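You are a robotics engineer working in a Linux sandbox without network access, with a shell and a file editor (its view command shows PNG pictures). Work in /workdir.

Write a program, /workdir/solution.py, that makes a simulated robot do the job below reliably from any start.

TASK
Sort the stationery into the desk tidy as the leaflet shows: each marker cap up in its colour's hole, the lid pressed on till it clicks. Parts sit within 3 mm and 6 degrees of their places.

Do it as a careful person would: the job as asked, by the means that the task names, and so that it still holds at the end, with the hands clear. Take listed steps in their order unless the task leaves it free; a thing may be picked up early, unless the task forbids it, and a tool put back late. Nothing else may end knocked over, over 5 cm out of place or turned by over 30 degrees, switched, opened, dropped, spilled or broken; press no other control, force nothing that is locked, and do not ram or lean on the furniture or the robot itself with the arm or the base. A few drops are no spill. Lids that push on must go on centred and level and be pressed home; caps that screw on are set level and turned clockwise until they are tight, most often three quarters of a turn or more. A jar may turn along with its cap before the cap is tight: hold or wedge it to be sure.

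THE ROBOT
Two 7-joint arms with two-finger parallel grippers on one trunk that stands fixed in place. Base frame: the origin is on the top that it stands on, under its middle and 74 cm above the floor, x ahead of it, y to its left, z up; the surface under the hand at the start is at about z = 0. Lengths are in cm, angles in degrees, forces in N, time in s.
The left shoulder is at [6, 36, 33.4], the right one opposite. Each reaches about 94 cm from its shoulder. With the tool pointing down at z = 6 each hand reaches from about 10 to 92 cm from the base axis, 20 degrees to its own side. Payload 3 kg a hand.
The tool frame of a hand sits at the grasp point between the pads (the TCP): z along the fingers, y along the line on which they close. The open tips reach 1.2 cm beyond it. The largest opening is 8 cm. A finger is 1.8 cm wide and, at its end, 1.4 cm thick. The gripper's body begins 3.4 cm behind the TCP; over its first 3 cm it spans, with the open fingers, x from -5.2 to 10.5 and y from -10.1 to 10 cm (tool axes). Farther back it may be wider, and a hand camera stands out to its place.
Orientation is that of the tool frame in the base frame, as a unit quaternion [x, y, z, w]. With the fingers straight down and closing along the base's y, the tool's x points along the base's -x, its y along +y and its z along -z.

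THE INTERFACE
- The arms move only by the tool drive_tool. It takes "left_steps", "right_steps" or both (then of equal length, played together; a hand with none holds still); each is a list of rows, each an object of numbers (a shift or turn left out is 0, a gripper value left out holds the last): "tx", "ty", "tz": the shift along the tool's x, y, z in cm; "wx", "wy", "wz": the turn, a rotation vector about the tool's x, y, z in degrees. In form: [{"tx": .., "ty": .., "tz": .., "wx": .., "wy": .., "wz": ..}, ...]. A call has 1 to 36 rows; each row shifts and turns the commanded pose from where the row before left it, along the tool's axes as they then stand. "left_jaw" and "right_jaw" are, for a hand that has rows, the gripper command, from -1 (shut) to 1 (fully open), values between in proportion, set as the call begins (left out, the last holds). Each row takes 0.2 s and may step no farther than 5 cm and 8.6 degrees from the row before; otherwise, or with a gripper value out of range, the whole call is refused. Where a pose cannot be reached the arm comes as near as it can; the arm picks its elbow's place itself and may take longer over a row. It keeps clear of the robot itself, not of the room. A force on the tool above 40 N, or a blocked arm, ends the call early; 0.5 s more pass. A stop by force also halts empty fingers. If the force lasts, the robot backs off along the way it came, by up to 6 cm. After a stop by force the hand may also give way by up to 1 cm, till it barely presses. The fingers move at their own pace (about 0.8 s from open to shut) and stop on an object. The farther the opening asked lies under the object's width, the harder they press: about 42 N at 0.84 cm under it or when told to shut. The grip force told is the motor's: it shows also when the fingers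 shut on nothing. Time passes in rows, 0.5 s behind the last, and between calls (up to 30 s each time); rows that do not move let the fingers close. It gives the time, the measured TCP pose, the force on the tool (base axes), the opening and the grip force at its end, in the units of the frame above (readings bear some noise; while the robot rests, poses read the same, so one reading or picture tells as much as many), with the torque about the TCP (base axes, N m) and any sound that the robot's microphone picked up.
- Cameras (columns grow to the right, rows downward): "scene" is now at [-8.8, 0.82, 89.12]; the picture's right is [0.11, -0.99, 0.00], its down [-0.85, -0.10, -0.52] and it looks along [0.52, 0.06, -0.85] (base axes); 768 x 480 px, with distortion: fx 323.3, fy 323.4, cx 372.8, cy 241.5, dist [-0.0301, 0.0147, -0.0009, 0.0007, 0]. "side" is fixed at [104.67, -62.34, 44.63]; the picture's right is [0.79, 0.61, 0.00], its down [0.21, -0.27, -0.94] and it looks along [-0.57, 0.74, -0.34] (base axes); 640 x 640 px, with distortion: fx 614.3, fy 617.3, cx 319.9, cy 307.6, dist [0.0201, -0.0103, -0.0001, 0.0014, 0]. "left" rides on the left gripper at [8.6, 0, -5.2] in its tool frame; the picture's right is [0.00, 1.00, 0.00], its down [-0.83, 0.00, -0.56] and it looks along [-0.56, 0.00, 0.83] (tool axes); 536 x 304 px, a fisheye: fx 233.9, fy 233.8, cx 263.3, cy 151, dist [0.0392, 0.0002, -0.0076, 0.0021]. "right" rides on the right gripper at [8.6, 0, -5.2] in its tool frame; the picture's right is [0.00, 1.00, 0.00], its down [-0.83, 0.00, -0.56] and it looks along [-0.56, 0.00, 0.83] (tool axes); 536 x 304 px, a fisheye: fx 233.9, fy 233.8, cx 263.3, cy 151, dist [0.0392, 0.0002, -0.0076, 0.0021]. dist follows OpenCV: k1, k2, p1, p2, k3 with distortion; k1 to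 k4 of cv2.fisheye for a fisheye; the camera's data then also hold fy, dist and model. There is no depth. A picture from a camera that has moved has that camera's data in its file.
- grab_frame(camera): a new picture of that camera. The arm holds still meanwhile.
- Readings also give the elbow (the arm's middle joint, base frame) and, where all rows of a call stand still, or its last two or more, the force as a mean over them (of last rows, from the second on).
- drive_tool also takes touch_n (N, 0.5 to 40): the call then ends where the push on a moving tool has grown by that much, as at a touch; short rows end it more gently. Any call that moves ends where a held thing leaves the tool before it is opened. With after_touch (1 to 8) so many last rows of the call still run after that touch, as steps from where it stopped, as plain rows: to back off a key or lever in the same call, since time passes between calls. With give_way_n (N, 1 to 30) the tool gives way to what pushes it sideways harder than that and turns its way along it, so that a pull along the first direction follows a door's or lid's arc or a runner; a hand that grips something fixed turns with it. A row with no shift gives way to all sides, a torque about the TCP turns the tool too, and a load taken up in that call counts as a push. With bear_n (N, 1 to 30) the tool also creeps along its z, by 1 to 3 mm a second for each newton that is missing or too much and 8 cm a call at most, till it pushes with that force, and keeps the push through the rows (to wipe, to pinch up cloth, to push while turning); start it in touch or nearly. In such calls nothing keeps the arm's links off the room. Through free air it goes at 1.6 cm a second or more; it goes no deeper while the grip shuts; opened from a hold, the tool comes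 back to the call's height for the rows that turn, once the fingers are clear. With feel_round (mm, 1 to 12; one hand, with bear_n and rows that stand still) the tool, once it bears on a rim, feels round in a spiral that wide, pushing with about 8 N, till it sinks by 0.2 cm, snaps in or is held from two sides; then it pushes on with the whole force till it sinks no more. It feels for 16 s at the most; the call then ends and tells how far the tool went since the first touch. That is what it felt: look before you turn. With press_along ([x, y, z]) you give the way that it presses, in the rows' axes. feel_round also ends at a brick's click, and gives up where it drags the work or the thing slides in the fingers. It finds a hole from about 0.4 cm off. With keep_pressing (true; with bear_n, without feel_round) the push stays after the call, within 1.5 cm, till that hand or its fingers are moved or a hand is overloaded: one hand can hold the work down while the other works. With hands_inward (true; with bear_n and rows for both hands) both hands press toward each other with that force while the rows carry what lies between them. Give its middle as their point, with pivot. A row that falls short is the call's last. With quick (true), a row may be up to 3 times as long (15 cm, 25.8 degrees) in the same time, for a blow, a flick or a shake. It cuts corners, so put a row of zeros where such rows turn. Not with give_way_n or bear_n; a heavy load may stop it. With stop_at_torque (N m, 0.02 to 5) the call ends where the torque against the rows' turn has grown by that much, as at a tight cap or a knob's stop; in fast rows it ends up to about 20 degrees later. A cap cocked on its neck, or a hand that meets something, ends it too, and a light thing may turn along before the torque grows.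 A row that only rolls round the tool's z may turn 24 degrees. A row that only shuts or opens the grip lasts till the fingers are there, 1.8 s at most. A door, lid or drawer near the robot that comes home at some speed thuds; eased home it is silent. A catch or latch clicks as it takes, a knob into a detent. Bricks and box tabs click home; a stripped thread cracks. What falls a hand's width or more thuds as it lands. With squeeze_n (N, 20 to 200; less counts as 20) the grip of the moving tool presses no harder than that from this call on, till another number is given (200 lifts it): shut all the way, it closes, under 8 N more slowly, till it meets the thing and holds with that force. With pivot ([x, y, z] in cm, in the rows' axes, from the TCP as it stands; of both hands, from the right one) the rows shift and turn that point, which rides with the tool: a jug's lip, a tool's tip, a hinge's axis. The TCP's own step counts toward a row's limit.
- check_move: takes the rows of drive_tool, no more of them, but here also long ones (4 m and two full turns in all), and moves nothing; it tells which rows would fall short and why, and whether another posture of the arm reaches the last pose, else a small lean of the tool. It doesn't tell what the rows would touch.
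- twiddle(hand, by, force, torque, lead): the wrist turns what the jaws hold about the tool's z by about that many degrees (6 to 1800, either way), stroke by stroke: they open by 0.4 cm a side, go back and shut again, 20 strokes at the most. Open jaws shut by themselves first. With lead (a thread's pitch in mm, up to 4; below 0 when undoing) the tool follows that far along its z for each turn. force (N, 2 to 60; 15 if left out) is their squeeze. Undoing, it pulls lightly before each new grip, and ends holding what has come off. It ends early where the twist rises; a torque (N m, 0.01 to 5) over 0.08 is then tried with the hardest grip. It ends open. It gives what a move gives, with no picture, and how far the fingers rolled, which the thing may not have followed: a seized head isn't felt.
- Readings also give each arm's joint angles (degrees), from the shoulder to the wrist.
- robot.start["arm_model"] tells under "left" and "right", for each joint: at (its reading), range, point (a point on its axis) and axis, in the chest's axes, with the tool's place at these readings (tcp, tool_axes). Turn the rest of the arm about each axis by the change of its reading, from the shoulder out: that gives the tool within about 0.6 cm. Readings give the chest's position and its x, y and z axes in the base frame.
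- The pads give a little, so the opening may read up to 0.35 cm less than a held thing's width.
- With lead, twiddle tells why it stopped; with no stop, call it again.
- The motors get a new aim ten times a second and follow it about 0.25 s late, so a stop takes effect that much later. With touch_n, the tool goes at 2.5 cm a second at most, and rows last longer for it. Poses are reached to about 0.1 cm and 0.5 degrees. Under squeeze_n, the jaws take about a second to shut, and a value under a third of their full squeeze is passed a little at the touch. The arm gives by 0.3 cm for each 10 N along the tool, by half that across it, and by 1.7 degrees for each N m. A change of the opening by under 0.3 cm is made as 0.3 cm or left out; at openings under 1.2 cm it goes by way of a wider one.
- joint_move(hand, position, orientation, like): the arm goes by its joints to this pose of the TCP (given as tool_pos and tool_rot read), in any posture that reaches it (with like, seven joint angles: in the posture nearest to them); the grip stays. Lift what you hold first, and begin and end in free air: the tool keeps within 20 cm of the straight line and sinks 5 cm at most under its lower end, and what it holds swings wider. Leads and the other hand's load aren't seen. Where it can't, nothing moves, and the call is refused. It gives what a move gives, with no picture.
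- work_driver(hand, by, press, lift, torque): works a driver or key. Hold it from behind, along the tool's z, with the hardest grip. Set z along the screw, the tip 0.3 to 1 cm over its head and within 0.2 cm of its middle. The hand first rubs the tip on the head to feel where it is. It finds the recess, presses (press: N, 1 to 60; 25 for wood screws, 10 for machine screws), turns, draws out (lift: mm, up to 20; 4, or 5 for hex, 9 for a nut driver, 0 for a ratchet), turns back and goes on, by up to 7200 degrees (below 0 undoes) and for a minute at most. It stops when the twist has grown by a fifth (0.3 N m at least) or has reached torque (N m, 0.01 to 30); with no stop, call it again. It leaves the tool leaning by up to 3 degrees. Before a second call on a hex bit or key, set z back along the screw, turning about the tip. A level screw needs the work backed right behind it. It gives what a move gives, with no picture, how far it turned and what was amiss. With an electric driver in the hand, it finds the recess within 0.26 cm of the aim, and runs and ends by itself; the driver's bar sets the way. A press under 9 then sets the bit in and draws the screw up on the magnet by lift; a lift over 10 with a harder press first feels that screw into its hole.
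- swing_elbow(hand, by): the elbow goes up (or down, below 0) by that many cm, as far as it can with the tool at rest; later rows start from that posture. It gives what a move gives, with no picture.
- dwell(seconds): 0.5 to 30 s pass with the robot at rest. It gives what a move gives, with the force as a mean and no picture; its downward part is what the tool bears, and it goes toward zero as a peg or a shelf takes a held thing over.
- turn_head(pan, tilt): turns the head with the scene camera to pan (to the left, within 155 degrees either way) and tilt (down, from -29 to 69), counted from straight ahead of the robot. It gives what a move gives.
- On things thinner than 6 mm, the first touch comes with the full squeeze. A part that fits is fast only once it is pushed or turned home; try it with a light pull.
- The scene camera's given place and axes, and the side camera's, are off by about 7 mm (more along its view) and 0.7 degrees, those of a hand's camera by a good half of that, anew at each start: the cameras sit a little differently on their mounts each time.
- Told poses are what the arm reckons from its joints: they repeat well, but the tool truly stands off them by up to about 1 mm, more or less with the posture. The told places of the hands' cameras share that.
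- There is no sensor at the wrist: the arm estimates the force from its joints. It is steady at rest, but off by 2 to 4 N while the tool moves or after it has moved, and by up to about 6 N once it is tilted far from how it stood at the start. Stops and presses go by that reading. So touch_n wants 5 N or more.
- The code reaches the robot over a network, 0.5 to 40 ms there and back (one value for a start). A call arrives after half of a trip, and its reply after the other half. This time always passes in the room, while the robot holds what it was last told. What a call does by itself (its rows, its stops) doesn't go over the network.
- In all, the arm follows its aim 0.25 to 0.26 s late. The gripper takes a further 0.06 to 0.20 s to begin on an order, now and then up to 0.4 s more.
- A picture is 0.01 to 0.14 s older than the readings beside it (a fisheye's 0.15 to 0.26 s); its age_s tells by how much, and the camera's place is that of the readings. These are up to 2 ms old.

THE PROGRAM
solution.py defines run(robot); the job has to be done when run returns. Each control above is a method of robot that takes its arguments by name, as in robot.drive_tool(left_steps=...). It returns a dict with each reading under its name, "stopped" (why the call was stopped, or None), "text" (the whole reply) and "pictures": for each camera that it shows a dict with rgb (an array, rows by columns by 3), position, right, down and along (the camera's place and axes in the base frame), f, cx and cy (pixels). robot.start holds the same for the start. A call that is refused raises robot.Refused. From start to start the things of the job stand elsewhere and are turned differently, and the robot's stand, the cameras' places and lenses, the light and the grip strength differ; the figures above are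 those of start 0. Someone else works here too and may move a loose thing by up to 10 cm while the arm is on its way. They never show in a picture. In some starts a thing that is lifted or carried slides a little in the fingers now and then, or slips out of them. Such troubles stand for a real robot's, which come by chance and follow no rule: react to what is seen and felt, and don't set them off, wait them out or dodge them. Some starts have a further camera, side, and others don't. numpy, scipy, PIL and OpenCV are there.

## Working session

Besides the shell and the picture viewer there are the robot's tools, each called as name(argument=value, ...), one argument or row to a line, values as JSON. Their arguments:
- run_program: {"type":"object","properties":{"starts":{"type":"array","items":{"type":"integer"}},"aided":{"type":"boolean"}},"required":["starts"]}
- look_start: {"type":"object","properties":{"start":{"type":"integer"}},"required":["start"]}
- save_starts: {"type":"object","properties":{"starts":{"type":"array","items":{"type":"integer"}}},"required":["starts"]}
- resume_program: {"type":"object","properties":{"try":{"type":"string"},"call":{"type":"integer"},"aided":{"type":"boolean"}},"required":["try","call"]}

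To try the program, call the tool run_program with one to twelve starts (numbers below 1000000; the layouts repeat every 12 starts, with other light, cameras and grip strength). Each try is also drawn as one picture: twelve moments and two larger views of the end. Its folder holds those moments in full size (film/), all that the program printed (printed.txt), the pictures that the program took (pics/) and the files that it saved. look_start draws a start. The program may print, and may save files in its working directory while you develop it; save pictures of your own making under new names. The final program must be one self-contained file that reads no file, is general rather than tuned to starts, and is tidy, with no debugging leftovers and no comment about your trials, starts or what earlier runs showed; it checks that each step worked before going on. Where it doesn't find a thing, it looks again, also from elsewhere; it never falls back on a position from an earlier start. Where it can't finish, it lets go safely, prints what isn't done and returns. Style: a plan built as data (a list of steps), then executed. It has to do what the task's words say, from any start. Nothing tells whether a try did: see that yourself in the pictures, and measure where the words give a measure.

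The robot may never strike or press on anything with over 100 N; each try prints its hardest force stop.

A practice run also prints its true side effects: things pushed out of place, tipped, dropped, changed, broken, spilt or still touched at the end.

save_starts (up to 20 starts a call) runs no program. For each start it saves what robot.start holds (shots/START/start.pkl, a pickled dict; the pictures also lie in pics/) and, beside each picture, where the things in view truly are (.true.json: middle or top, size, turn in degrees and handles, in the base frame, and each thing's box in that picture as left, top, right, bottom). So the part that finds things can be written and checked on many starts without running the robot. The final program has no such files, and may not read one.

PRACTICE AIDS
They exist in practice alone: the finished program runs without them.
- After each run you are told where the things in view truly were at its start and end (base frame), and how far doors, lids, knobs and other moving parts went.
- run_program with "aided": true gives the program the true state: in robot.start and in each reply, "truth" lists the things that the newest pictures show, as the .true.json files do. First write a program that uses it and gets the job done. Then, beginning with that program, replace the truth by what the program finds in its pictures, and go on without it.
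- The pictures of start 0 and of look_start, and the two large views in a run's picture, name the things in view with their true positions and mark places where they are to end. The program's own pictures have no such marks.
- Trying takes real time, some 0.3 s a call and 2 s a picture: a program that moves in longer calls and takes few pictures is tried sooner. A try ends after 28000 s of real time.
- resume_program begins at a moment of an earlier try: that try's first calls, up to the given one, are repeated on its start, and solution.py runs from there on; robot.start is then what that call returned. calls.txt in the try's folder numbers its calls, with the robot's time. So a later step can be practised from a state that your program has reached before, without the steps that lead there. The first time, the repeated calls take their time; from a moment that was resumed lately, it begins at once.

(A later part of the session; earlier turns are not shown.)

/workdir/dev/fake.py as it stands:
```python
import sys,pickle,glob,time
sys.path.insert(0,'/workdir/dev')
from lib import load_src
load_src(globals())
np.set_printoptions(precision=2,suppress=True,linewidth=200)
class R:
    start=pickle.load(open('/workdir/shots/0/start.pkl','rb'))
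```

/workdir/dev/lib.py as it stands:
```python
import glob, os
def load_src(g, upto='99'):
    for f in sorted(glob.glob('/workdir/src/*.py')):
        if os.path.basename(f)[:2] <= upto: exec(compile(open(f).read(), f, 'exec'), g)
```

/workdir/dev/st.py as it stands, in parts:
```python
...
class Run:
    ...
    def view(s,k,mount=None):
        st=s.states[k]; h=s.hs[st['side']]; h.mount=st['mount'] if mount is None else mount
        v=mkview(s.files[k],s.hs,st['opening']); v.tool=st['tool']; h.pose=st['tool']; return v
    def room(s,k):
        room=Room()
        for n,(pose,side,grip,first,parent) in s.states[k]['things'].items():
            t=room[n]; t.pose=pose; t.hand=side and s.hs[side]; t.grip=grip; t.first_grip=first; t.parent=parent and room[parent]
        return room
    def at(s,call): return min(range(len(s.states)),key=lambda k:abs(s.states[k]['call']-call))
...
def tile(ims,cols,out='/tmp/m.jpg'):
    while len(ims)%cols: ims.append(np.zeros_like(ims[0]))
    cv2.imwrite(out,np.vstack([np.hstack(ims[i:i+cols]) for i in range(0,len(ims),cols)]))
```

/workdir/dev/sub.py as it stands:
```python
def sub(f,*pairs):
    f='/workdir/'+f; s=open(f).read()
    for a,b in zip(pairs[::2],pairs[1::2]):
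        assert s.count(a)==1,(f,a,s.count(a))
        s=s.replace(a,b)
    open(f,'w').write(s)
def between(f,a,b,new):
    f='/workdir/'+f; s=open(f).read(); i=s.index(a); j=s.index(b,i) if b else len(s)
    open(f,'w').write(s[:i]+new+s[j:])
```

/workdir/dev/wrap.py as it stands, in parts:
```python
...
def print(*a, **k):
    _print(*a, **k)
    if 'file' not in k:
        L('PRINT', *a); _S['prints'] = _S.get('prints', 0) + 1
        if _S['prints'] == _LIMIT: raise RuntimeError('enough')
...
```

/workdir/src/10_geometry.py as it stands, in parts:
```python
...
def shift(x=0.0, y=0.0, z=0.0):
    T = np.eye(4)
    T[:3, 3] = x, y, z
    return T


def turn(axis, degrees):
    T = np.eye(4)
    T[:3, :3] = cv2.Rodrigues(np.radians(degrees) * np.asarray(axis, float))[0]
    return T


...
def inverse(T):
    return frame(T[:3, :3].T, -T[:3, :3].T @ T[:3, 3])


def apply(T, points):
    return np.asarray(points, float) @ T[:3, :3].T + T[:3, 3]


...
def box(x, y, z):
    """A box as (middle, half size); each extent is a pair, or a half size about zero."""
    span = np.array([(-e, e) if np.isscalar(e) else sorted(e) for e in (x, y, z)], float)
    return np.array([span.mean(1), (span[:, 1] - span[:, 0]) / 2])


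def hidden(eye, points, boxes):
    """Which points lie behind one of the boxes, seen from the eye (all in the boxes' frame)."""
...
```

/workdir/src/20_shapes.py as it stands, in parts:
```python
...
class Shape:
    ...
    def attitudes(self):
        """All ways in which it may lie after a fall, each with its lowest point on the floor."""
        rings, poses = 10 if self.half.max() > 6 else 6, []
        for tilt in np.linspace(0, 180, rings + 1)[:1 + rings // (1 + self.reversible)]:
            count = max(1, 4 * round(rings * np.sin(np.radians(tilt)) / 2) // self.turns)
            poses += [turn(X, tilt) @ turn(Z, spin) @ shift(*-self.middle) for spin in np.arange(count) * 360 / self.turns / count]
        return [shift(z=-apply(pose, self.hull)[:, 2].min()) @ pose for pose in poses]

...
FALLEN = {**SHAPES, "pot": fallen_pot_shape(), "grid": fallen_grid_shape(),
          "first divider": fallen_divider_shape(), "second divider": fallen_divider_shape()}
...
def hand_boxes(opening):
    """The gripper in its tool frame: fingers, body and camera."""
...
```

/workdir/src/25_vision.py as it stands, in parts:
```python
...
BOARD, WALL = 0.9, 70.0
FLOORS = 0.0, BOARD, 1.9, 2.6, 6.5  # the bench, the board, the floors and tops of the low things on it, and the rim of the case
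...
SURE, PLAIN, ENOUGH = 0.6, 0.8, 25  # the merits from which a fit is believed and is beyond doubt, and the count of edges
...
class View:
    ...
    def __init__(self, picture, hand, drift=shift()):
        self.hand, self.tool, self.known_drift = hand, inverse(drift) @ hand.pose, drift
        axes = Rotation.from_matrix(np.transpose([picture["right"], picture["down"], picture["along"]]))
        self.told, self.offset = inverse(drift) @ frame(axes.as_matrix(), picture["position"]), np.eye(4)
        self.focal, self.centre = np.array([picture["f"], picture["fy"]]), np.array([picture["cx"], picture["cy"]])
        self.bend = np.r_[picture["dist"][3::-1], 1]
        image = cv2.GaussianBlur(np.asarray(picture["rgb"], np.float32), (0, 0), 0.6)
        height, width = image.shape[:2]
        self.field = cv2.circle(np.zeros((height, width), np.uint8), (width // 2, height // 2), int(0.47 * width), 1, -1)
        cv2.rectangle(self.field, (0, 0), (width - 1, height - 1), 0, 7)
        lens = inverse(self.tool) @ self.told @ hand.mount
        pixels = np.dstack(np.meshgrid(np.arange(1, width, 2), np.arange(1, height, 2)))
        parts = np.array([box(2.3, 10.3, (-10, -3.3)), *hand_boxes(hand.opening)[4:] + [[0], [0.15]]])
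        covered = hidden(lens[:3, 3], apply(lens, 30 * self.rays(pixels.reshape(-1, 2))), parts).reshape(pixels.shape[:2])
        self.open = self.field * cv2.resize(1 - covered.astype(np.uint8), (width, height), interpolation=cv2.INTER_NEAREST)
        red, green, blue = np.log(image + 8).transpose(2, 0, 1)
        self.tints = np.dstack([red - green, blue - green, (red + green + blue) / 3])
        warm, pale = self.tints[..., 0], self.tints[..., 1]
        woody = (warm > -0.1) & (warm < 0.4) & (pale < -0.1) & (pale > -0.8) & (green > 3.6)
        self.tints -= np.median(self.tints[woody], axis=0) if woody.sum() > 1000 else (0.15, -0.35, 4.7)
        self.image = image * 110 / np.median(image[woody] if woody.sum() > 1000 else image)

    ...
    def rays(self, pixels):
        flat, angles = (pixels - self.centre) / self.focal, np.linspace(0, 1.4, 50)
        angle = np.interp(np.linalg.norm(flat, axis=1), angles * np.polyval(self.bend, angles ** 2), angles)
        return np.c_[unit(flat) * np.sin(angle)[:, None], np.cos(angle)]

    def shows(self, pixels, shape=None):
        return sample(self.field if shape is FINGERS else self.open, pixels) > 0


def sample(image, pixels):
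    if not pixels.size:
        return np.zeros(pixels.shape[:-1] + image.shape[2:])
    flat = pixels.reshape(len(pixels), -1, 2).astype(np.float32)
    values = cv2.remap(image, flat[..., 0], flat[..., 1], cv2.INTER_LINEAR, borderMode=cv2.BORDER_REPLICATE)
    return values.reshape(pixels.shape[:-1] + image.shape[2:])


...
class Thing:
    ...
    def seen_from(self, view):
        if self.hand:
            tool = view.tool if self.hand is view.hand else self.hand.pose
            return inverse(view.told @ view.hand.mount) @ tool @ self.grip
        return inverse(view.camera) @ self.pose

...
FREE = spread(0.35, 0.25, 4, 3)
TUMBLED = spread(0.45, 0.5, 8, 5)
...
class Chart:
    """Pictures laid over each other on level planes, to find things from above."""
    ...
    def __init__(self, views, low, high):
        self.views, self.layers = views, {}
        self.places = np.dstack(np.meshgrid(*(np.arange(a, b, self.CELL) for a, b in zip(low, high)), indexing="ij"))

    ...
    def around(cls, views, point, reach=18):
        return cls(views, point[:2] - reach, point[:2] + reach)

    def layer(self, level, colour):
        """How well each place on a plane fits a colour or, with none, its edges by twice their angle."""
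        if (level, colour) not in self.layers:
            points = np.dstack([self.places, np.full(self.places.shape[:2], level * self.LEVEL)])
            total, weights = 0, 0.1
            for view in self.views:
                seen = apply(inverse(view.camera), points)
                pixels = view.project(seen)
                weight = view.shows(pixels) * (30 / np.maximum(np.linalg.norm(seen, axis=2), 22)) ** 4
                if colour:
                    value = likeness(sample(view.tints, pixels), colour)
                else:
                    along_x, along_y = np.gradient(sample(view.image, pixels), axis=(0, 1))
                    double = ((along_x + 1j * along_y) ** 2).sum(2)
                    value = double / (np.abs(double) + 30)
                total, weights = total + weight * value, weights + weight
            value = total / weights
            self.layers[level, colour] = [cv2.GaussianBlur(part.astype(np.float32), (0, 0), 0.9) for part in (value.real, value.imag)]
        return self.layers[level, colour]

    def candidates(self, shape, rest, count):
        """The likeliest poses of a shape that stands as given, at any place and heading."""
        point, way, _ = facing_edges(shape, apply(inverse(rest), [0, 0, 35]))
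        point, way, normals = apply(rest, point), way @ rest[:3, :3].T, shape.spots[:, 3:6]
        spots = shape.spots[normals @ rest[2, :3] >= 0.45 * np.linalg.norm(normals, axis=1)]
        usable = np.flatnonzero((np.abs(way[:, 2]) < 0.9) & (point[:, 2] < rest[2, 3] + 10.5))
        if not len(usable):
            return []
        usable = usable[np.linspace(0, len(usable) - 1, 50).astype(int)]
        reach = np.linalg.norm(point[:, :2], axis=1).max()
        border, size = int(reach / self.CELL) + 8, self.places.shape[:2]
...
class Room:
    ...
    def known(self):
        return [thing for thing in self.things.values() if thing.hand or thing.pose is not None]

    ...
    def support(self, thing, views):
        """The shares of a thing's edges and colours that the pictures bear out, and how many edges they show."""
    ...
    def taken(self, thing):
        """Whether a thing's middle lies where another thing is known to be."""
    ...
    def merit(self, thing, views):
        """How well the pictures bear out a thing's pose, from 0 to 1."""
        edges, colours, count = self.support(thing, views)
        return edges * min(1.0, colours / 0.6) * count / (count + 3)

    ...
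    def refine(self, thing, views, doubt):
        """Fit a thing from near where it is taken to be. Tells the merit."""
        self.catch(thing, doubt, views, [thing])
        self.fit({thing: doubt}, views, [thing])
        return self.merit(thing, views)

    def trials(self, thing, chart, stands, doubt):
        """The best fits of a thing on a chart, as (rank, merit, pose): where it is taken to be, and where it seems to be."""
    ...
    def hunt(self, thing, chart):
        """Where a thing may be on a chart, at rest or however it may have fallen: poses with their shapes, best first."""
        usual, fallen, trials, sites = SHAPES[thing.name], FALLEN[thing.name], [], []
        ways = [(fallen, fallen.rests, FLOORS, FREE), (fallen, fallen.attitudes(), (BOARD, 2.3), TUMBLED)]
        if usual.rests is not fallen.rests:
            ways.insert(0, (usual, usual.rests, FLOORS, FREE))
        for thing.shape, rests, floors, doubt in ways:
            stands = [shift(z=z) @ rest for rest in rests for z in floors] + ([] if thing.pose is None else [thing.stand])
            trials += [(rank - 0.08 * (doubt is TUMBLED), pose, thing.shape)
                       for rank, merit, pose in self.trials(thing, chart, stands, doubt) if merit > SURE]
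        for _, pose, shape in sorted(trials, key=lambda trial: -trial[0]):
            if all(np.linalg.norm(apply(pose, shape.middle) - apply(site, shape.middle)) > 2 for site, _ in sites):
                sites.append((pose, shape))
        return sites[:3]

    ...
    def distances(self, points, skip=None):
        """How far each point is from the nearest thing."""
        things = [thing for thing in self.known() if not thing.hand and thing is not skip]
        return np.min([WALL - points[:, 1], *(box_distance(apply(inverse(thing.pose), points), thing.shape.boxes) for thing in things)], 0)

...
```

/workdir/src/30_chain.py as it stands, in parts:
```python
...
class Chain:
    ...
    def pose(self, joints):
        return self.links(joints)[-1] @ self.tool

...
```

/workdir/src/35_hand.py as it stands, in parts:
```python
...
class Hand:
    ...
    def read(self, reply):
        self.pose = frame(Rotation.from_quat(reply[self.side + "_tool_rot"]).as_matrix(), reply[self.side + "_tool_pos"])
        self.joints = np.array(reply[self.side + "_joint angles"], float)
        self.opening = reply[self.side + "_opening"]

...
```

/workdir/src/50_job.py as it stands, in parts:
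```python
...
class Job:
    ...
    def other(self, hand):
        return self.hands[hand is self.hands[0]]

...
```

```bash
cd /workdir && awk '$1>=505' runs/026_start204/log.txt | cut -c1-260 | head -90; ls runs/026_start204/ | head -50; cat dev/t22.py; cat dev/st.py
```

```text
 505  912.2  choose second divider right 1 [0.  0.  3.5] 0.2 tilt 0 [ 16.  14.   3. 156.  -4.  10.  22.]
 508  922.9    travel right [ 42.95 -22.75  11.89] via 15 [  8   0  12 158   0  22  20] dev 6 elbow 10.1
 509  925.2    jaws 1.9 1.87 [ 42.95 -22.77  11.88]
 510  925.2   search second divider True [ 42.96 -22.73   1.39] y89.8 l0.0 [(1.52, 0.92), (1.47, 0.92), (0.72, 0.29), (0.79, 0.36)] TRUE d[-0.04 -0.03 -0.06] dy-0.2 tilt0
 510  925.2  approach [ 42.96 -22.73   1.39] y89.8 l0.0 [0. 0. 0. 0. 0. 0.] TRUE d[-0.04 -0.03 -0.06] dy-0.2 tilt0
 514  933.3    jaws 0 0.17 [ 43.01 -22.66   4.85]
 518  946.0    stop stopped in row 35 (right hand): the held thing left the tool; the commanded pose is now the measured one [] [41.76, 20.55, 17.43] [0.4, -0.9, 1.1] 0.0 [28.1, 36.3, 34.7, 97.9, -25.1, 53.7, -107.1]
 518  946.0 PRINT second divider: stopped in row 35 (right hand): the held thing left the tool; the commanded pose is now the measured one
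 520  949.1    jaws 1.3 1.29 [41.76 20.55 17.42]
 524  959.3    travel right [ 57. -45.  32.] via 32 [-10  -4   0 126   0  59 -10] dev 3 elbow 24.6
 527  965.8    travel left [42.73 20.59 17.42] via 32 [ 14   1   6 141   8  59  14] dev 0 elbow 13.7
 531  971.1    travel left [41.97 19.61 17.42] via 17 [ 20  -3  11 146 -21  53 -35] dev 1 elbow 10.7
 535  976.9    travel left [40.88 20.19 17.42] via 17 [ 19 -14   4 165 -48  19 -93] dev 0 elbow 6.5
 536  976.9   hunt second divider [(array([27.1, 20.1,  8.8]), 2), (array([41.3, 12.5,  0.4]), 21), (array([42.2, 11.2,  6.1]), 88)] [(1.46, 0.94)]
 539  994.5    travel left [28.9  20.15 20.31] via 20 [ 16 -25  13 162  18  63  17] dev 4 elbow 13.1
 543  999.6    travel left [27.45 18.34 20.31] via 20 [ 30 -26  17 164  -6  60 -32] dev 5 elbow 8.6
 547 1007.0    travel left [42.72 12.54 13.87] via 20 [ 17  10  12 136  10  54  22] dev 3 elbow 6.3
 551 1012.7    travel left [41.62 11.15 13.87] via 16 [ 21   9  18 138 -22  53 -24] dev 7 elbow 2.3
 555 1019.0    travel left [40.45 12.14 15.83] via 18 [ 18  -5  16 156 -48  22 -81] dev 5 elbow 6.3
 556 1019.0   confirm second divider True [41.38 11.72 -1.32] y-89.5 l23.4 TRUE d[-0.3  -0.7  -3.83] dy0.5 tilt0
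 559 1028.5    travel left [42.79 12.54 13.94] via 18 [ 16  10  14 136  10  54  22] dev 4 elbow 6.2
 563 1034.1    travel left [41.68 11.14 13.94] via 16 [ 20   9  19 138 -22  53 -25] dev 8 elbow 2.5
 567 1039.8    travel left [40.52 12.13 15.89] via 16 [ 18  -5  18 156 -48  23 -80] dev 6 elbow 6.3
 568 1039.8 PRINT second divider: there is no way to take the second divider to its place
 573 1052.5    travel left [42.36 12.54 17.42] via 21 [ 14   5  15 136  11  59  22] dev 6 elbow 8.5
 577 1057.8    travel left [41.61 11.56 17.42] via 17 [ 19   4  21 137 -19  58 -28] dev 9 elbow 5.7
 581 1063.7    travel left [40.52 12.13 17.42] via 17 [ 18  -8  18 157 -43  24 -85] dev 6 elbow 6.7
 585 1072.1    travel left [42.79 12.54 13.94] via 17 [ 14  10  15 135  10  55  22] dev 6 elbow 6.2
 589 1077.9    travel left [41.68 11.14 13.94] via 16 [ 19   9  20 137 -22  53 -24] dev 10 elbow 2.4
 593 1083.5    travel left [40.52 12.13 15.89] via 16 [ 16  -5  19 156 -49  22 -81] dev 7 elbow 6.3
 594 1083.5 PRINT second divider: there is no way to take the second divider to its place
 599 1096.2    travel left [42.36 12.54 17.42] via 21 [ 13   5  16 136  10  59  22] dev 7 elbow 8.4
 603 1101.5    travel left [41.61 11.56 17.42] via 17 [ 18   4  22 138 -19  57 -28] dev 10 elbow 5.8
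 607 1107.3    travel left [40.52 12.13 17.42] via 17 [ 17  -8  19 157 -42  24 -86] dev 7 elbow 6.8
 611 1115.8    travel left [42.79 12.54 13.94] via 17 [ 13  10  16 136   9  54  22] dev 7 elbow 6.3
 615 1121.7    travel left [41.68 11.14 13.94] via 16 [ 18   9  21 138 -22  53 -24] dev 11 elbow 2.4
 619 1127.2    travel left [40.52 12.13 15.89] via 16 [ 15  -5  20 156 -47  22 -82] dev 8 elbow 6.3
 620 1127.2 PRINT second divider: there is no way to take the second divider to its place
 625 1139.7    travel left [42.36 12.54 17.42] via 21 [ 12   6  17 135  11  59  22] dev 8 elbow 8.5
 629 1145.1    travel left [41.61 11.56 17.42] via 17 [ 17   4  23 138 -19  57 -28] dev 11 elbow 5.7
 633 1150.9    travel left [40.52 12.13 17.42] via 17 [ 16  -8  20 157 -42  23 -86] dev 8 elbow 6.7
 634 1150.9 ===== second divider
 637 1159.3    travel left [42.79 12.54 13.94] via 17 [  8  11  21 135   8  54  24] dev 12 elbow 6.3
 641 1165.2    travel left [41.68 11.14 13.94] via 16 [ 13  10  26 137 -23  53 -23] dev 16 elbow 2.4
 645 1170.8    travel left [40.52 12.13 15.89] via 16 [ 11  -5  24 156 -46  22 -82] dev 13 elbow 6.3
 646 1170.8 PRINT second divider: there is no way to take the second divider to its place
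 651 1183.5    travel left [42.36 12.54 17.42] via 21 [  8   5  21 136  10  59  22] dev 12 elbow 8.4
 655 1188.9    travel left [41.61 11.56 17.42] via 17 [ 13   4  26 138 -19  57 -27] dev 15 elbow 5.7
 659 1194.7    travel left [40.52 12.13 17.42] via 17 [ 13  -8  23 157 -41  23 -87] dev 11 elbow 6.6
 663 1203.1    travel left [42.79 12.54 13.94] via 17 [  5  11  24 136   8  54  24] dev 15 elbow 6.2
 667 1209.0    travel left [41.68 11.14 13.94] via 16 [ 10  10  29 137 -24  54 -23] dev 18 elbow 2.4
 671 1214.6    travel left [40.52 12.13 15.89] via 16 [  8  -5  27 157 -47  21 -82] dev 15 elbow 6.4
 672 1214.6 PRINT second divider: there is no way to take the second divider to its place
 677 1227.2    travel left [42.36 12.54 17.42] via 21 [  6   5  24 136  10  59  23] dev 15 elbow 8.6
 681 1232.5    travel left [41.61 11.56 17.42] via 17 [ 11   4  29 137 -20  58 -27] dev 17 elbow 5.6
 685 1238.3    travel left [40.52 12.13 17.42] via 17 [ 11  -8  25 157 -40  23 -87] dev 13 elbow 6.6
 689 1246.9    travel left [42.79 12.54 13.94] via 17 [  2  11  27 135   7  54  24] dev 18 elbow 6.1
 693 1252.7    travel left [41.68 11.14 13.94] via 16 [  8  10  32 137 -24  54 -22] dev 21 elbow 2.5
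 697 1258.3    travel left [40.52 12.13 15.89] via 16 [  6  -5  30 156 -46  22 -82] dev 18 elbow 6.3
 698 1258.3 PRINT second divider: there is no way to take the second divider to its place
 703 1271.0    travel left [42.36 12.54 17.42] via 21 [  4   6  25 136  10  59  23] dev 16 elbow 8.5
 707 1276.3    travel left [41.61 11.56 17.42] via 17 [  9   5  30 137 -19  58 -27] dev 19 elbow 5.6
 711 1282.1    travel left [40.52 12.13 17.42] via 17 [  4  -9  32 157 -39  22 -88] dev 20 elbow 6.4
 715 1290.6    travel left [42.79 12.54 13.94] via 17 [  2  11  27 136   7  54  24] dev 18 elbow 6.2
 719 1296.5    travel left [41.68 11.14 13.94] via 16 [  7  10  32 137 -24  54 -23] dev 21 elbow 2.5
 723 1302.0    travel left [40.52 12.13 15.89] via 16 [  6  -5  30 156 -45  22 -83] dev 18 elbow 6.4
 724 1302.0 PRINT second divider: there is no way to take the second divider to its place
 727 1311.7    travel left [57. 51. 32.] via 32 [-19  -2   3 123   0  59 -16] dev 7 elbow 12.6
 727 1311.7 PRINT Not done: second divider, first memo block, second memo block, pink clip, green clip, lid
 727 1311.7 Traceback (most recent call last):
  File "solution.py", line 1767, in do
    hand, tool = self.approach(step)
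                 ~~~~~~~~~~~~~^^^^^^
  File "solution.py", line 1855, in g
    r = f(s, *a, **k)
  File "solution.py", line 1529, in approach
    hand, grasp = self.choose(step)
                  ~~~~~~~~~~~^^^^^^
  File "solution.py", line 1855, in g
    r = f(s, *a, **k)
  File "solution.py", line 1502, in choose
    raise Trouble(f"there is no way to take the {thing.name} to its place")
<run_path>.Trouble: there is no way to take the second divider to its place
During handling of the above exception, another exception occurred:
Traceback (most recent call last):
  File "solution.py", line 1904, in run
    try: _S['job'] = Job(_Robot(robot)); _S['job'].run()
                                         ~~~~~~~~~~~~~^^
  File "solution.py", line 1812, in run
    if not self.complete(stage) or earlier and not self.recheck(earlier):
calls.txt
film
film.png
log.txt
o072_prepot.jpg
o083_hoverpot.jpg
o087_hoverpot.jpg
o116_donepot.jpg
o121_pregrid.jpg
o135_hovergrid.jpg
o141_hovergrid.jpg
o164_donegrid.jpg
o172_pregreenmarker.jpg
o185_hovergreenmarker.jpg
o191_hovergreenmarker.jpg
o213_donegreenmarker.jpg
o221_prebluemarker.jpg
o236_hoverbluemarker.jpg
o242_hoverbluemarker.jpg
o268_donebluemarker.jpg
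o273_preredmarker.jpg
o288_hoverredmarker.jpg
o294_hoverredmarker.jpg
o317_doneredmarker.jpg
o322_preblackmarker.jpg
o334_hoverblackmarker.jpg
o339_hoverblackmarker.jpg
o359_doneblackmarker.jpg
o371_doneblackmarker.jpg
o371_donebluemarker.jpg
o371_donegreenmarker.jpg
o371_doneredmarker.jpg
o388_precase.jpg
o402_hovercase.jpg
o405_hovercase.jpg
o430_donecase.jpg
o450_prefirstdivider.jpg
o462_hoverfirstdivider.jpg
o465_hoverfirstdivider.jpg
o489_donefirstdivider.jpg
o510_preseconddivider.jpg
o556_confirmseconddivider.jpg
pics
printed.txt
solution.py
states.pkl
exec(open('/workdir/dev/fake.py').read())
def job_at(run,call):
    states=pickle.load(open('/workdir/runs/%s/states.pkl'%run,'rb')); st=min(states,key=lambda s:abs(s['call']-call))
    j=Job(R())
    for n,(pose,side,grip,first,parent) in st['things'].items():
        t=j.room[n]; t.pose=pose; t.parent=parent and j.room[parent]
    return j
if __name__=='__main__':
    j=job_at('018_start154',76); st=PLAN[0]; t=j.room['pot']; print(t.pose)
    for k,g in enumerate(st.grasps):
        tool=t.pose@g.pose
        room=min(j.room.clearance(tool@shift(z=-b),g.wide,skip=[t]) for b in (0,2,4.5,7))
        print(k,'room %.1f'%room,[(h.side,round(j.effort(h,tool),1),None if h.chain.posture(tool) is None else h.chain.posture(tool).round().astype(int).tolist(),round(min([w[0] for w in j.ways_in(st,h,g,inverse(g.pose))],default=99),1)) for h in j.hands])
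    h=j.hands[0]; goal=t.pose@st.grasps[0].pose@BACK; f=h.chain.posture(goal); print(f)
    for z in np.arange(goal[2,3],48,2.5): print(z,h.chain.solve(shift(z=z-goal[2,3])@goal,f))
exec(open('/workdir/dev/off.py').read())
class Run:
    def __init__(s,run):
        s.run='/workdir/runs/'+run; s.states=pickle.load(open(s.run+'/states.pkl','rb'))
        s.files=[f for f in sorted(glob.glob(s.run+'/pics/*.png'),key=lambda f:int(os.path.basename(f).split('_')[0])) if '/000_' not in f]
        assert len(s.files)==len(s.states),(len(s.files),len(s.states))
        s.hs=hands()
    def view(s,k,mount=None):
        st=s.states[k]; h=s.hs[st['side']]; h.mount=st['mount'] if mount is None else mount
        v=mkview(s.files[k],s.hs,st['opening']); v.tool=st['tool']; h.pose=st['tool']; return v
    def room(s,k):
        room=Room()
        for n,(pose,side,grip,first,parent) in s.states[k]['things'].items():
            t=room[n]; t.pose=pose; t.hand=side and s.hs[side]; t.grip=grip; t.first_grip=first; t.parent=parent and room[parent]
        return room
    def at(s,call): return min(range(len(s.states)),key=lambda k:abs(s.states[k]['call']-call))
    def survey(s):
        n=sum(st['things']['base'][0] is None for st in s.states); mounts={st['side']:st['mount'] for st in s.states[n:]}
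        return [s.view(k,mounts.get(s.states[k]['side'])) for k in range(n)], s.room(n)
def crop(room,v,t,at=None,half=50,S=5,things=None):
    c=v.project(apply(t.seen_from(v),[t.shape.middle if at is None else at]))[0].astype(int); B=half+200
    im=cv2.copyMakeBorder(v.rgb[...,::-1],B,B,B,B,0)[c[1]+200:c[1]+200+2*half,c[0]+200:c[0]+200+2*half]
    im=cv2.resize(im,None,fx=S,fy=S,interpolation=cv2.INTER_CUBIC); im=np.clip(im*1.4,0,255).astype(np.uint8)
    for s in room.sights([v],things or [t],3):
        for p,m,tt in zip(s.pixel,*s.misses()):
            q=np.rint((p-c+half+.5)*S-.5).astype(int); cv2.circle(im,tuple(q.tolist()),2,(0,255,0) if tt>.3 and abs(m)<1 else (0,255,255) if tt>.3 else (255,0,255),-1)
    return im
def tile(ims,cols,out='/tmp/m.jpg'):
    while len(ims)%cols: ims.append(np.zeros_like(ims[0]))
    cv2.imwrite(out,np.vstack([np.hstack(ims[i:i+cols]) for i in range(0,len(ims),cols)]))
```

```bash
cd /workdir && cat dev/t44.py; ls runs/026_start204/pics | tail -45 | head -14; cat dev/off.py; cat dev/fake.py
```

```text
exec(open('/workdir/dev/st.py').read())
r=Run('024_start187'); k=r.at(645); room=r.room(k); t=room['second divider']; vs=[r.view(j) for j in (k-2,k-1,k)]
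t.shape=FALLEN[t.name]
for a in (45,-45):
    t.pose=shift(41.5,6.7,6.6)@turn(Z,-102)@turn(X,a)@shift(z=-1.95); room.refine(t,vs,FREE); print(t.middle,room.support(t,vs),room.merit(t,vs))
ch=Chart.around(vs,np.array([43,6,4.])); t.pose=None
stands=[shift(z=z)@q for q in t.shape.attitudes() for z in (BOARD,2.3)]; print(len(stands))
g=sorted((g for s in stands for g in ch.candidates(t.shape,s,6)),key=lambda g:-g[0])
for n,(l,p) in enumerate(g[:200]):
    if np.linalg.norm(apply(p,t.shape.middle)-(41.5,6.7,6.6))<2.5 or n<3: print(n,round(l,2),apply(p,t.shape.middle),p[:3,0])
tile([cv2.resize(v.rgb[...,::-1],None,fx=.85,fy=.85) for v in vs],3)
684_left.png
688_left.json
688_left.png
692_left.json
692_left.png
696_left.json
696_left.png
701_left.json
701_left.png
707_left.json
707_left.png
711_left.json
711_left.png
715_left.json
import sys,glob,json,pickle,time,os
sys.path.insert(0,'/workdir/dev')
from lib import load_src
load_src(globals(),'29')
np.set_printoptions(precision=2,suppress=True,linewidth=200)
MOUNT0=frame(Rotation.from_matrix(np.array([[0,1,0],[-.8268,0,-.5625],[-.5625,0,.8268]]).T).as_matrix(),[8.63,0,-5.22])
class H:
    def __init__(s,side): s.side=side; s.mount=np.eye(4); s.opening=8; s.fingers=Thing('fingers',FINGERS,s,np.eye(4))
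    def nudge(s,t): s.mount=s.mount@from_twist(t)
def mkview(f,hands,opening=8):
    d=json.load(open(f[:-4]+'.json')); d['rgb']=cv2.imread(f)[...,::-1].copy(); h=hands[f.split('_')[-1][:-4]]
    h.pose=frame(Rotation.from_matrix(np.transpose([d['right'],d['down'],d['along']])).as_matrix(),d['position'])@inverse(MOUNT0); h.opening=opening
    v=View(d,h); v.f=f; v.rgb=d['rgb']; return v
def hands(): return dict(left=H('left'),right=H('right'))
def truth_poses(T):
    out={}; n={'memo':0,'div':0}
    for t in T:
        nm=t['name']; c=np.array(t['centre'],float); P=shift(*c)@turn(Z,t['yaw'])
        if 'flipchart' in nm: out[nm.split()[0]+' marker']=shift(c[0],c[1],.9)@turn(Z,t['yaw'])@SHAPES['red marker'].rests[0]; continue
        k={'bamboo base':'base','mesh pot':'pot','marker grid':'grid','frosted case':'case','frosted lid':'lid','slotted block':'holder','big pink clip':'pink clip','big green clip':'green clip'}.get(nm)
        if nm=='memo block': k=('first','second')[n['memo']]+' memo block'; n['memo']+=1
        if nm=='divider': k=('first','second')[n['div']]+' divider'; n['div']+=1
        if k is None: continue
        P[2,3]=1.4 if 'divider' in k else .9; out[k]=P
    return out
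def draw(room,views,out,scale=1.5,cols=3,things=None):
    ims=[]
    for v in views:
        im=cv2.resize(v.rgb[...,::-1],None,fx=scale,fy=scale,interpolation=cv2.INTER_CUBIC)
        im=np.clip(im*(150/np.percentile(im,85)),0,255).astype(np.uint8)
        for s in room.sights([v],things or room.known(),3):
            m,t=s.misses()
            for p,mm,tt in zip(s.pixel,m,t):
                c=(0,255,0) if tt>.3 and abs(mm)<1 else (0,255,255) if tt>.3 else (0,0,255)
                q=np.rint((p+.5)*scale-.5).astype(int); im[q[1]:q[1]+2,q[0]:q[0]+2]=c
        cv2.putText(im,os.path.basename(v.f),(4,14),0,.5,(0,255,255),1); ims.append(im)
    while len(ims)%cols: ims.append(np.zeros_like(ims[0]))
    cv2.imwrite(out,np.vstack([np.hstack(ims[i:i+cols]) for i in range(0,len(ims),cols)]))
def survey_views(run,hs):
    return [mkview(f,hs) for f in sorted(glob.glob(run+'/pics/*.png')) if ('left' in f or 'right' in f) and '/000_' not in f]
import sys,pickle,glob,time
sys.path.insert(0,'/workdir/dev')
from lib import load_src
load_src(globals())
np.set_printoptions(precision=2,suppress=True,linewidth=200)
class R:
    start=pickle.load(open('/workdir/shots/0/start.pkl','rb'))
```

View /workdir/runs/026_start204/o556_confirmseconddivider.jpg

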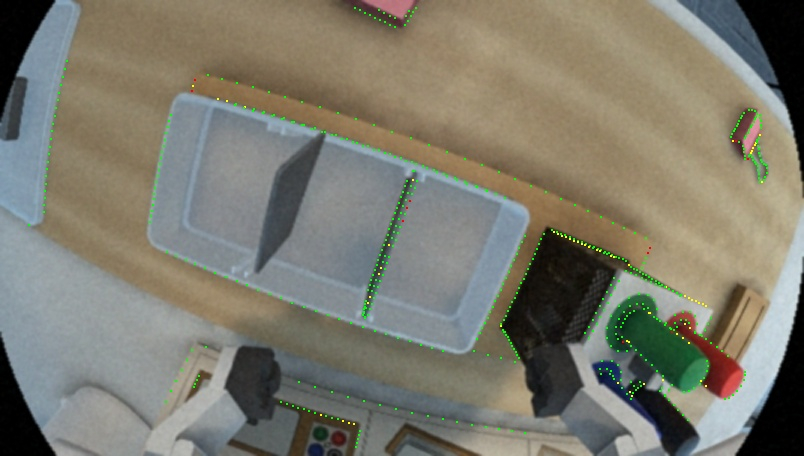

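```bash
cd /workdir && sed -n 268,283p src/25_vision.py; cat > dev/t45.py <<'E'
exec(open('/workdir/dev/st.py').read())
import time
for run,call,true,yaw,near in (('026_start204',535,(41.9,19.0,6.1),-102,(41.8,20.5,2)),('024_start187',645,(41.5,6.7,6.6),-102,(43,6,4.))):
    r=Run(run); k=r.at(call); room=r.room(k); t=room['second divider']; vs=[r.view(j) for j in (k-2,k-1,k)]
    print(run,[os.path.basename(v.f) for v in vs])
    t.shape=FALLEN[t.name]
    for a in (45,-45,30,-30):
        t.pose=shift(*true)@turn(Z,yaw)@turn(X,a)@shift(z=-1.95); room.refine(t,vs,TUMBLED); room.refine(t,vs,FREE); print(a,t.middle,t.pose[:3,0],t.pose[:3,1],round(t.foot,2),room.support(t,vs),room.merit(t,vs))
    ch=Chart.around(vs,np.array(near)); t.pose=None
    stands=[shift(z=z)@q for q in t.shape.attitudes() for z in (BOARD,2.3)]; print(len(stands))
    t0=time.time()
    g=sorted((g for s in stands for g in ch.candidates(t.shape,s,6)),key=lambda g:-g[0]); print(time.time()-t0)
    for n,(l,p) in enumerate(g[:400]):
        t.pose=p
        if np.linalg.norm(apply(p,t.shape.middle)-true)<2.5 or n<12:
            d=room.distances(apply(p,t.shape.hull),t)
            print(n,round(l,2),apply(p,t.shape.middle),p[:3,0],p[:3,1],room.taken(t),round(d.min(),2),np.round(room.support(t,vs),2))
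    t.pose=None
    t0=time.time()
    for p,s in room.hunt(t,ch):
        t.pose,t.shape=p,s; print('hunt',t.middle,round(t.foot,2),room.support(t,vs),room.merit(t,vs))
    print(time.time()-t0)
    if run[:3]=='026': tile([cv2.resize(v.rgb[...,::-1],None,fx=.85,fy=.85) for v in vs],3)
E
OMP_NUM_THREADS=1 python3 dev/t45.py
```

```text
            for place, (x, y, _) in zip(apply(spin, point[usable]), apply(spin, way[usable])):
                double = -complex(x, y) ** 2 / (x * x + y * y) / len(usable)
                for part, share in zip(self.layer(round(place[2] / self.LEVEL), None), (double.real, double.imag)):
                    add(place, part, share)
            for place, spot in zip(apply(spin @ rest, spots[:, :3]), spots):
                add(place, self.layer(round(place[2] / self.LEVEL), COLOURS[int(spot[6])])[0], 0.6 / len(spots))
        scores, found = scores[:, border:-border, border:-border], []
        for _ in range(count):
            k, i, j = np.unravel_index(scores.argmax(), scores.shape)
            found.append((scores[k, i, j], shift(*self.places[i, j]) @ turn(Z, yaws[k]) @ rest))
            near = np.abs((yaws - yaws[k] + period / 2) % period - period / 2) < 30
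            scores[near, max(i - 7, 0):i + 8, max(j - 7, 0):j + 8] = -1
        return found


class Room:
026_start204 ['579_left.png', '583_left.png', '587_left.png']
45 [41.84 19.25  6.78] [-0.19 -0.98  0.02] [ 0.82 -0.14  0.56] 2.79 (np.float64(0.8671172636389571), np.float64(0.9220119813214178), 177) 0.8526653092449745
-45 [40.61 19.04  6.93] [-0.2  -0.98  0.03] [ 0.6  -0.14 -0.79] 2.37 (np.float64(0.46081441650652205), np.float64(0.925872390166573), 170) 0.4528234150642124
30 [42.15 18.72  5.53] [-0.2  -0.98  0.01] [ 0.84 -0.16  0.52] 1.64 (np.float64(0.9103935865770858), np.float64(0.9083244277083355), 176) 0.8951355935059615
-30 [41.75 18.83  7.18] [-0.2  -0.98  0.02] [ 0.9  -0.19 -0.4 ] 3.68 (np.float64(0.5615288943598234), np.float64(0.963985977742983), 177) 0.5521700794538265
30
3.4725236892700195
0 1.14 [41.8  5.2  2.4] [0. 0. 1.] [-1.  0.  0.] True -0.38 [ 0.86  0.6  70.  ]
1 1.13 [41.8  9.1  2.4] [-0. -0.  1.] [ 1. -0.  0.] True -0.02 [  0.66   0.99 142.  ]
2 1.13 [41.8   9.1   1.96] [0.   0.5  0.87] [-1.  0.  0.] True -0.44 [ 0.76  0.99 80.  ]
3 1.12 [41.8  5.2  2.4] [-0. -0.  1.] [ 1. -0.  0.] True -0.38 [ 0.86  0.6  70.  ]
4 1.12 [41.8   9.7   3.36] [0.   0.5  0.87] [-1.  0.  0.] False -0.0 [  0.63   0.99 124.  ]
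5 1.11 [41.8   5.5   2.64] [0.   0.87 0.5 ] [-1.  0.  0.] True -0.37 [ 0.4  0.6 64. ]
6 1.11 [41.8  9.1  2.4] [0. 0. 1.] [-1.  0.  0.] True -0.02 [  0.66   0.99 142.  ]
7 1.1 [41.8   7.3   2.64] [-0.   -0.87  0.5 ] [ 1. -0.  0.] False -0.34 [ 0.63  0.92 68.  ]
8 1.1 [41.5  10.3   4.04] [0.   0.87 0.5 ] [-1.  0.  0.] False -0.1 [  0.32   0.99 116.  ]
9 1.08 [41.8 15.1  2.4] [0. 0. 1.] [-1.  0.  0.] True -0.07 [  0.45   0.99 168.  ]
10 1.08 [41.8 15.1  2.4] [-0. -0.  1.] [ 1. -0.  0.] True -0.07 [  0.45   0.99 168.  ]
11 1.08 [41.8  15.4   1.96] [0.   0.5  0.87] [-1.  0.  0.] True -0.46 [ 0.43  0.99 86.  ]
48 1.0 [41.8  16.9   5.19] [0.5  0.43 0.75] [-0.87  0.25  0.43] False 0.02 [  0.28   0.98 186.  ]
88 0.94 [41.2  17.2   5.19] [-0.5  -0.43  0.75] [ 0.87 -0.25  0.43] False 0.05 [  0.28   0.98 182.  ]
96 0.92 [42.4  16.6   6.03] [ 0.85 -0.15  0.5 ] [-0.49  0.09  0.87] False 0.02 [  0.18   0.93 142.  ]
101 0.91 [42.4  16.6   6.03] [ 0.85 -0.15  0.5 ] [ 0.49 -0.09 -0.87] False 0.02 [  0.18   0.94 142.  ]
106 0.91 [40.   17.5   6.03] [-0.87  0.    0.5 ] [ 0.5  -0.    0.87] False 0.05 [  0.17   0.98 156.  ]
110 0.91 [42.4  16.9   6.03] [-0.85  0.15  0.5 ] [-0.49  0.09 -0.87] False 0.04 [  0.19   0.92 183.  ]
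hunt [27.13 20.12  8.83] 6.85 (np.float64(0.946817996263399), np.float64(0.7294680293649435), 38) 0.8775386306831503
hunt [41.83  9.7   2.91] 1.68 (np.float64(0.8401615772459466), np.float64(0.99), 121) 0.8198350874738672
hunt [41.42 12.41  0.44] -1.4 (np.float64(0.9802670282301091), 0.6, 66) 0.937646722654887
5.98075008392334
024_start187 ['690_right.png', '694_right.png', '698_right.png']
45 [40.54  6.75  5.41] [-0.24 -0.97 -0.01] [ 0.71 -0.18  0.68] 1.08 (np.float64(0.5771122384107531), np.float64(0.9442094934838159), 161) 0.5665553072203126
-45 [41.49  6.66  6.61] [-0.18 -0.98  0.06] [ 0.71 -0.17 -0.68] 2.28 (np.float64(0.914002257160241), np.float64(0.991304347826087), 177) 0.8987688862075703
30 [42.83  6.19  5.52] [-0.23 -0.97 -0.02] [ 0.91 -0.22  0.34] 2.23 (np.float64(0.6127588725741234), np.float64(0.9560171652099361), 156) 0.6011973844123476
-30 [41.49  6.65  6.61] [-0.18 -0.98  0.06] [ 0.71 -0.17 -0.68] 2.28 (np.float64(0.9145355962846534), np.float64(0.991304347826087), 177) 0.8992933363465758
30
2.1254208087921143
0 1.18 [45.7 17.7  2.4] [0. 0. 1.] [-0.98  0.17  0.  ] True -0.12 [  0.6    0.99 139.  ]
1 1.18 [45.7 17.7  2.4] [-0. -0.  1.] [ 0.98 -0.17  0.  ] True -0.12 [  0.6    0.99 139.  ]
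2 1.14 [45.7  17.7   1.96] [-0.09 -0.49  0.87] [ 0.98 -0.17  0.  ] True -0.47 [ 0.8   0.99 86.  ]
3 1.13 [33.7  17.4   6.51] [-0.75 -0.5   0.43] [ 0.01 -0.66 -0.75] False 3.15 [  0.31   0.94 117.  ]
4 1.12 [45.1  14.7   4.04] [0.15 0.85 0.5 ] [-0.98  0.17  0.  ] False -0.12 [ 0.17  0.97 93.  ]
5 1.11 [32.5  19.2   6.51] [-0.88  0.22  0.43] [ 0.22 -0.63  0.75] False 1.44 [ 0.39  0.89 56.  ]
6 1.11 [33.7  18.9   5.11] [-0.82  0.37  0.43] [ 0.1  -0.65  0.75] False 2.03 [ 0.27  0.98 50.  ]
7 1.1 [45.4  17.1   3.36] [-0.09 -0.49  0.87] [ 0.98 -0.17  0.  ] False 0.02 [  0.62   0.99 107.  ]
8 1.1 [45.7 18.6  1. ] [-0. -0.  1.] [ 0.98 -0.17  0.  ] True -0.28 [0. 0. 0.]
9 1.1 [45.7 18.6  1. ] [0. 0. 1.] [-0.98  0.17  0.  ] True -0.28 [0. 0. 0.]
10 1.1 [33.4  18.3   5.11] [-0.75 -0.5   0.43] [ 0.01 -0.66 -0.75] False 2.21 [  0.27   0.98 112.  ]
11 1.1 [45.7  17.4   2.64] [-0.15 -0.85  0.5 ] [ 0.98 -0.17  0.  ] False -0.28 [ 0.58  0.99 86.  ]
hunt [46.   19.5   2.66] 0.75 (np.float64(0.9728134750586556), np.float64(0.9529156286140968), 62) 0.9279143915944099
hunt [45.59 17.52  2.59] 0.78 (np.float64(0.9011107225822438), np.float64(0.9866666666666667), 91) 0.8723518697338744
hunt [44.65 15.87  5.9 ] 5.44 (np.float64(0.7518417109924053), np.float64(0.9826258778572083), 167) 0.7385739160925393
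5.980498552322388
```

```bash
cd /workdir && python3 - <<'E'
exec(open('dev/sub.py').read())
sub('src/25_vision.py','apply(inverse(rest), [0, 0, 35])','apply(inverse(rest), [0.05, 0.05, 35])')
E
sed -i 's/if np.linalg.norm(apply(p,t.shape.middle)-true)<2.5 or n<12/if np.linalg.norm(apply(p,t.shape.middle)-true)<1.5 or n<4/' dev/t45.py; OMP_NUM_THREADS=1 python3 dev/t45.py | grep -v '^-\?[34][05] \['
```

```text
026_start204 ['579_left.png', '583_left.png', '587_left.png']
30
3.708362579345703
0 1.34 [25.3  25.6   6.55] [-0. -1.  0.] [ 0. -0.  1.] False -0.04 [ 0.6   0.98 71.  ]
1 1.32 [25.3  25.9   6.55] [0. 1. 0.] [-0.  0.  1.] False 0.26 [ 0.62  0.98 71.  ]
2 1.3 [25.3  25.9   5.15] [-0. -1.  0.] [ 0. -0.  1.] False 0.24 [ 0.51  0.98 77.  ]
3 1.29 [27.7  21.7   6.55] [-1.  0.  0.] [-0. -0.  1.] False 1.82 [  0.39   0.9  134.  ]
37 1.19 [41.8  19.    5.56] [-0.17 -0.98  0.  ] [ 0.49 -0.09  0.87] False -0.45 [  0.21   0.93 146.  ]
hunt [25.26 25.5   5.63] 1.32 (np.float64(0.9401634439629973), np.float64(0.9764705882352942), 74) 0.9035336993930104
hunt [27.13 20.12  8.83] 6.85 (np.float64(0.946817996263399), np.float64(0.7294680293649435), 38) 0.8775386306831503
hunt [41.83  9.7   2.91] 1.68 (np.float64(0.8401615772459466), np.float64(0.99), 121) 0.8198350874738672
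8.745451927185059
024_start187 ['690_right.png', '694_right.png', '698_right.png']
30
2.9115402698516846
0 1.35 [31.3  18.3   2.85] [1. 0. 0.] [0. 1. 0.] False 1.08 [  0.37   0.99 127.  ]
1 1.33 [31.3  15.9   2.85] [1. 0. 0.] [0. 1. 0.] False 1.19 [  0.37   0.99 145.  ]
2 1.33 [34.6  19.5   2.85] [1. 0. 0.] [0. 1. 0.] False 3.99 [  0.62   0.99 124.  ]
3 1.31 [34.3  16.8   2.85] [1. 0. 0.] [0. 1. 0.] False 3.71 [  0.39   0.99 122.  ]
hunt [30.48 18.47  2.29] 0.29 (np.float64(0.8075530460664554), np.float64(0.9878787878787879), 122) 0.7881717729608605
hunt [31.48 17.32  4.6 ] 2.64 (np.float64(0.8226901621814697), np.float64(0.8384159072127659), 123) 0.803102301177149
hunt [30.55 12.87  2.37] 0.42 (np.float64(0.7981484014846948), np.float64(0.9904761904761905), 145) 0.7819697176708158
6.525824069976807
```

```bash
cd /workdir && cp -r src /tmp/src_before_mask && python3 - <<'E'
exec(open('dev/sub.py').read())
sub('src/25_vision.py',
'''        lens = inverse(self.tool) @ self.told @ hand.mount
        pixels = np.dstack(np.meshgrid(np.arange(1, width, 2), np.arange(1, height, 2)))
        parts = np.array([box(2.3, 10.3, (-10, -3.3)), *hand_boxes(hand.opening)[4:] + [[0], [0.15]]])
        covered = hidden(lens[:3, 3], apply(lens, 30 * self.rays(pixels.reshape(-1, 2))), parts).reshape(pixels.shape[:2])
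        self.open = self.field * cv2.resize(1 - covered.astype(np.uint8), (width, height), interpolation=cv2.INTER_NEAREST)
''',
'''        parts = np.array([box(2.3, 10.3, (-10, -3.3)), *hand_boxes(hand.opening)[4:] + [[0], [0.15]]])
        self.open = self.field * self.beside(parts, inverse(self.tool) @ self.told @ hand.mount)
''',
'''    def shows(self, pixels, shape=None):''',
'''    def beside(self, boxes, lens):
        """Which pixels show none of the boxes, in whose frame the camera has the given pose."""
        height, width = self.field.shape
        pixels = np.dstack(np.meshgrid(np.arange(1, width, 2), np.arange(1, height, 2)))
        covered = hidden(lens[:3, 3], apply(lens, 80 * self.rays(pixels.reshape(-1, 2))), boxes).reshape(pixels.shape[:2])
        return cv2.resize(1 - covered.astype(np.uint8), (width, height), interpolation=cv2.INTER_NEAREST)

    def shows(self, pixels, shape=None):''',
'''        self.views, self.layers = views, {}
''',
'''        self.views, self.layers, self.masks = views, {}, {view: view.open for view in views}
''',
'''    def layer(self, level, colour):''',
'''    def without(self, things):
        """This chart, with all that the pictures show of some things left blank."""
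        chart = copy.copy(self)
        chart.layers, chart.masks = {}, dict(self.masks)
        for view, thing in itertools.product(self.views, things):
            chart.masks[view] = chart.masks[view] * view.beside(thing.shape.boxes + [[0], [0.2]], inverse(thing.seen_from(view)))
        return chart

    def layer(self, level, colour):''',
'''                total, weights = total + weight * value, weights + weight
''',
'''                total, weights = total + weight * value * sample(self.masks[view], pixels), weights + weight
''',
'''        ways = [(fallen, fallen.rests, FLOORS, FREE), (fallen, fallen.attitudes(), (BOARD, 2.3), TUMBLED)]
        if usual.rests is not fallen.rests:
            ways.insert(0, (usual, usual.rests, FLOORS, FREE))
        for thing.shape, rests, floors, doubt in ways:
            stands = [shift(z=z) @ rest for rest in rests for z in floors] + ([] if thing.pose is None else [thing.stand])
            trials += [(rank - 0.08 * (doubt is TUMBLED), pose, thing.shape)
                       for rank, merit, pose in self.trials(thing, chart, stands, doubt) if merit > SURE]
''',
'''        blanked = chart.without([other for other in self.known() if other is not thing and other.name not in ("base", "case")])
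        ways = [(shape, shape.rests, FLOORS, FREE, chart) for shape in ([] if usual.rests is fallen.rests else [usual]) + [fallen]]
        ways += [(fallen, fallen.attitudes(), (BOARD, 2.3), TUMBLED, source) for source in (chart, blanked)]
        for thing.shape, rests, floors, doubt, source in ways:
            stands = [shift(z=z) @ rest for rest in rests for z in floors] + ([] if thing.pose is None else [thing.stand])
            trials += [(rank - 0.08 * (doubt is TUMBLED), pose, thing.shape)
                       for rank, merit, pose in self.trials(thing, source, stands, doubt) if merit > SURE]
''')
E
sed -i 's/ch=Chart.around(vs,np.array(near)); t.pose=None/ch0=Chart.around(vs,np.array(near)); t.pose=None; ch=ch0.without([o for o in room.known() if o.name not in ("base","case")]); print(room["leaflet"].pose is not None)/; s/room.hunt(t,ch)/room.hunt(t,ch0)/' dev/t45.py; OMP_NUM_THREADS=1 python3 dev/t45.py | grep -v '^-\?[34][05] \['
```

```text
026_start204 ['579_left.png', '583_left.png', '587_left.png']
True
30
3.5590929985046387
0 1.26 [25.3  26.2   6.55] [-0. -1.  0.] [ 0. -0.  1.] False 0.56 [ 0.62  0.98 71.  ]
1 1.26 [37.   19.    4.25] [1. 0. 0.] [0. 1. 0.] True -0.14 [ 0.83  0.97 90.  ]
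2 1.25 [25.3  26.2   6.55] [0. 1. 0.] [-0.  0.  1.] False 0.56 [ 0.62  0.98 71.  ]
3 1.24 [37.   21.4   4.25] [1. 0. 0.] [0. 1. 0.] True -0.15 [ 0.82  0.95 90.  ]
14 1.19 [41.8  19.    5.56] [-0.17 -0.98  0.  ] [ 0.49 -0.09  0.87] False -0.45 [  0.21   0.93 146.  ]
46 1.09 [41.8  19.3   6.96] [-0.17 -0.98  0.  ] [ 0.49 -0.09  0.87] False 0.05 [  0.5    0.93 164.  ]
83 0.92 [42.4  18.4   5.11] [-0.1  -0.9   0.43] [ 0.51 -0.42 -0.75] False -0.49 [  0.38   0.93 159.  ]
98 0.91 [42.4  19.    6.51] [-0.1  -0.9   0.43] [ 0.51 -0.42 -0.75] False -0.12 [  0.38   0.94 181.  ]
120 0.89 [40.9  18.7   5.11] [-0.5  -0.75  0.43] [ 0.66 -0.01  0.75] False -0.46 [  0.34   0.92 156.  ]
141 0.87 [41.8  18.7   6.51] [-0.5  -0.75  0.43] [ 0.66 -0.01  0.75] False 0.05 [  0.19   0.93 183.  ]
hunt [25.26 25.5   5.63] 1.32 (np.float64(0.9401634439629973), np.float64(0.9764705882352942), 74) 0.9035336993930104
hunt [27.13 20.12  8.83] 6.85 (np.float64(0.946817996263399), np.float64(0.7294680293649435), 38) 0.8775386306831503
hunt [41.83  9.7   2.91] 1.68 (np.float64(0.8401615772459466), np.float64(0.99), 121) 0.8198350874738672
15.757062196731567
024_start187 ['690_right.png', '694_right.png', '698_right.png']
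True
30
3.460206985473633
0 1.33 [34.6  19.5   2.85] [1. 0. 0.] [0. 1. 0.] False 3.99 [  0.62   0.99 124.  ]
1 1.31 [34.3  16.8   2.85] [1. 0. 0.] [0. 1. 0.] False 3.71 [  0.39   0.99 122.  ]
2 1.3 [34.3  14.4   2.85] [1. 0. 0.] [0. 1. 0.] False 3.21 [  0.34   0.99 153.  ]
3 1.29 [34.6  18.3   4.25] [1. 0. 0.] [0. 1. 0.] False 3.74 [  0.53   0.98 117.  ]
15 1.21 [41.8   6.6   5.15] [-0.34 -0.94  0.  ] [ 0. -0.  1.] False -0.1 [ 0.63  0.99 49.  ]
29 1.16 [41.5   6.6   6.55] [0.34 0.94 0.  ] [-0.  0.  1.] False 0.08 [ 0.51  0.99 87.  ]
32 1.16 [41.5   6.6   6.55] [-0.34 -0.94  0.  ] [ 0. -0.  1.] False 0.08 [ 0.51  0.99 87.  ]
36 1.15 [42.1   6.6   5.56] [0.17 0.98 0.  ] [-0.49  0.09  0.87] False -0.47 [  0.53   0.99 146.  ]
hunt [30.48 18.47  2.29] 0.29 (np.float64(0.8075530460664554), np.float64(0.9878787878787879), 122) 0.7881717729608605
hunt [31.48 17.32  4.6 ] 2.64 (np.float64(0.8226901621814697), np.float64(0.8384159072127659), 123) 0.803102301177149
hunt [30.55 12.87  2.37] 0.42 (np.float64(0.7981484014846948), np.float64(0.9904761904761905), 145) 0.7819697176708158
17.61477494239807
```

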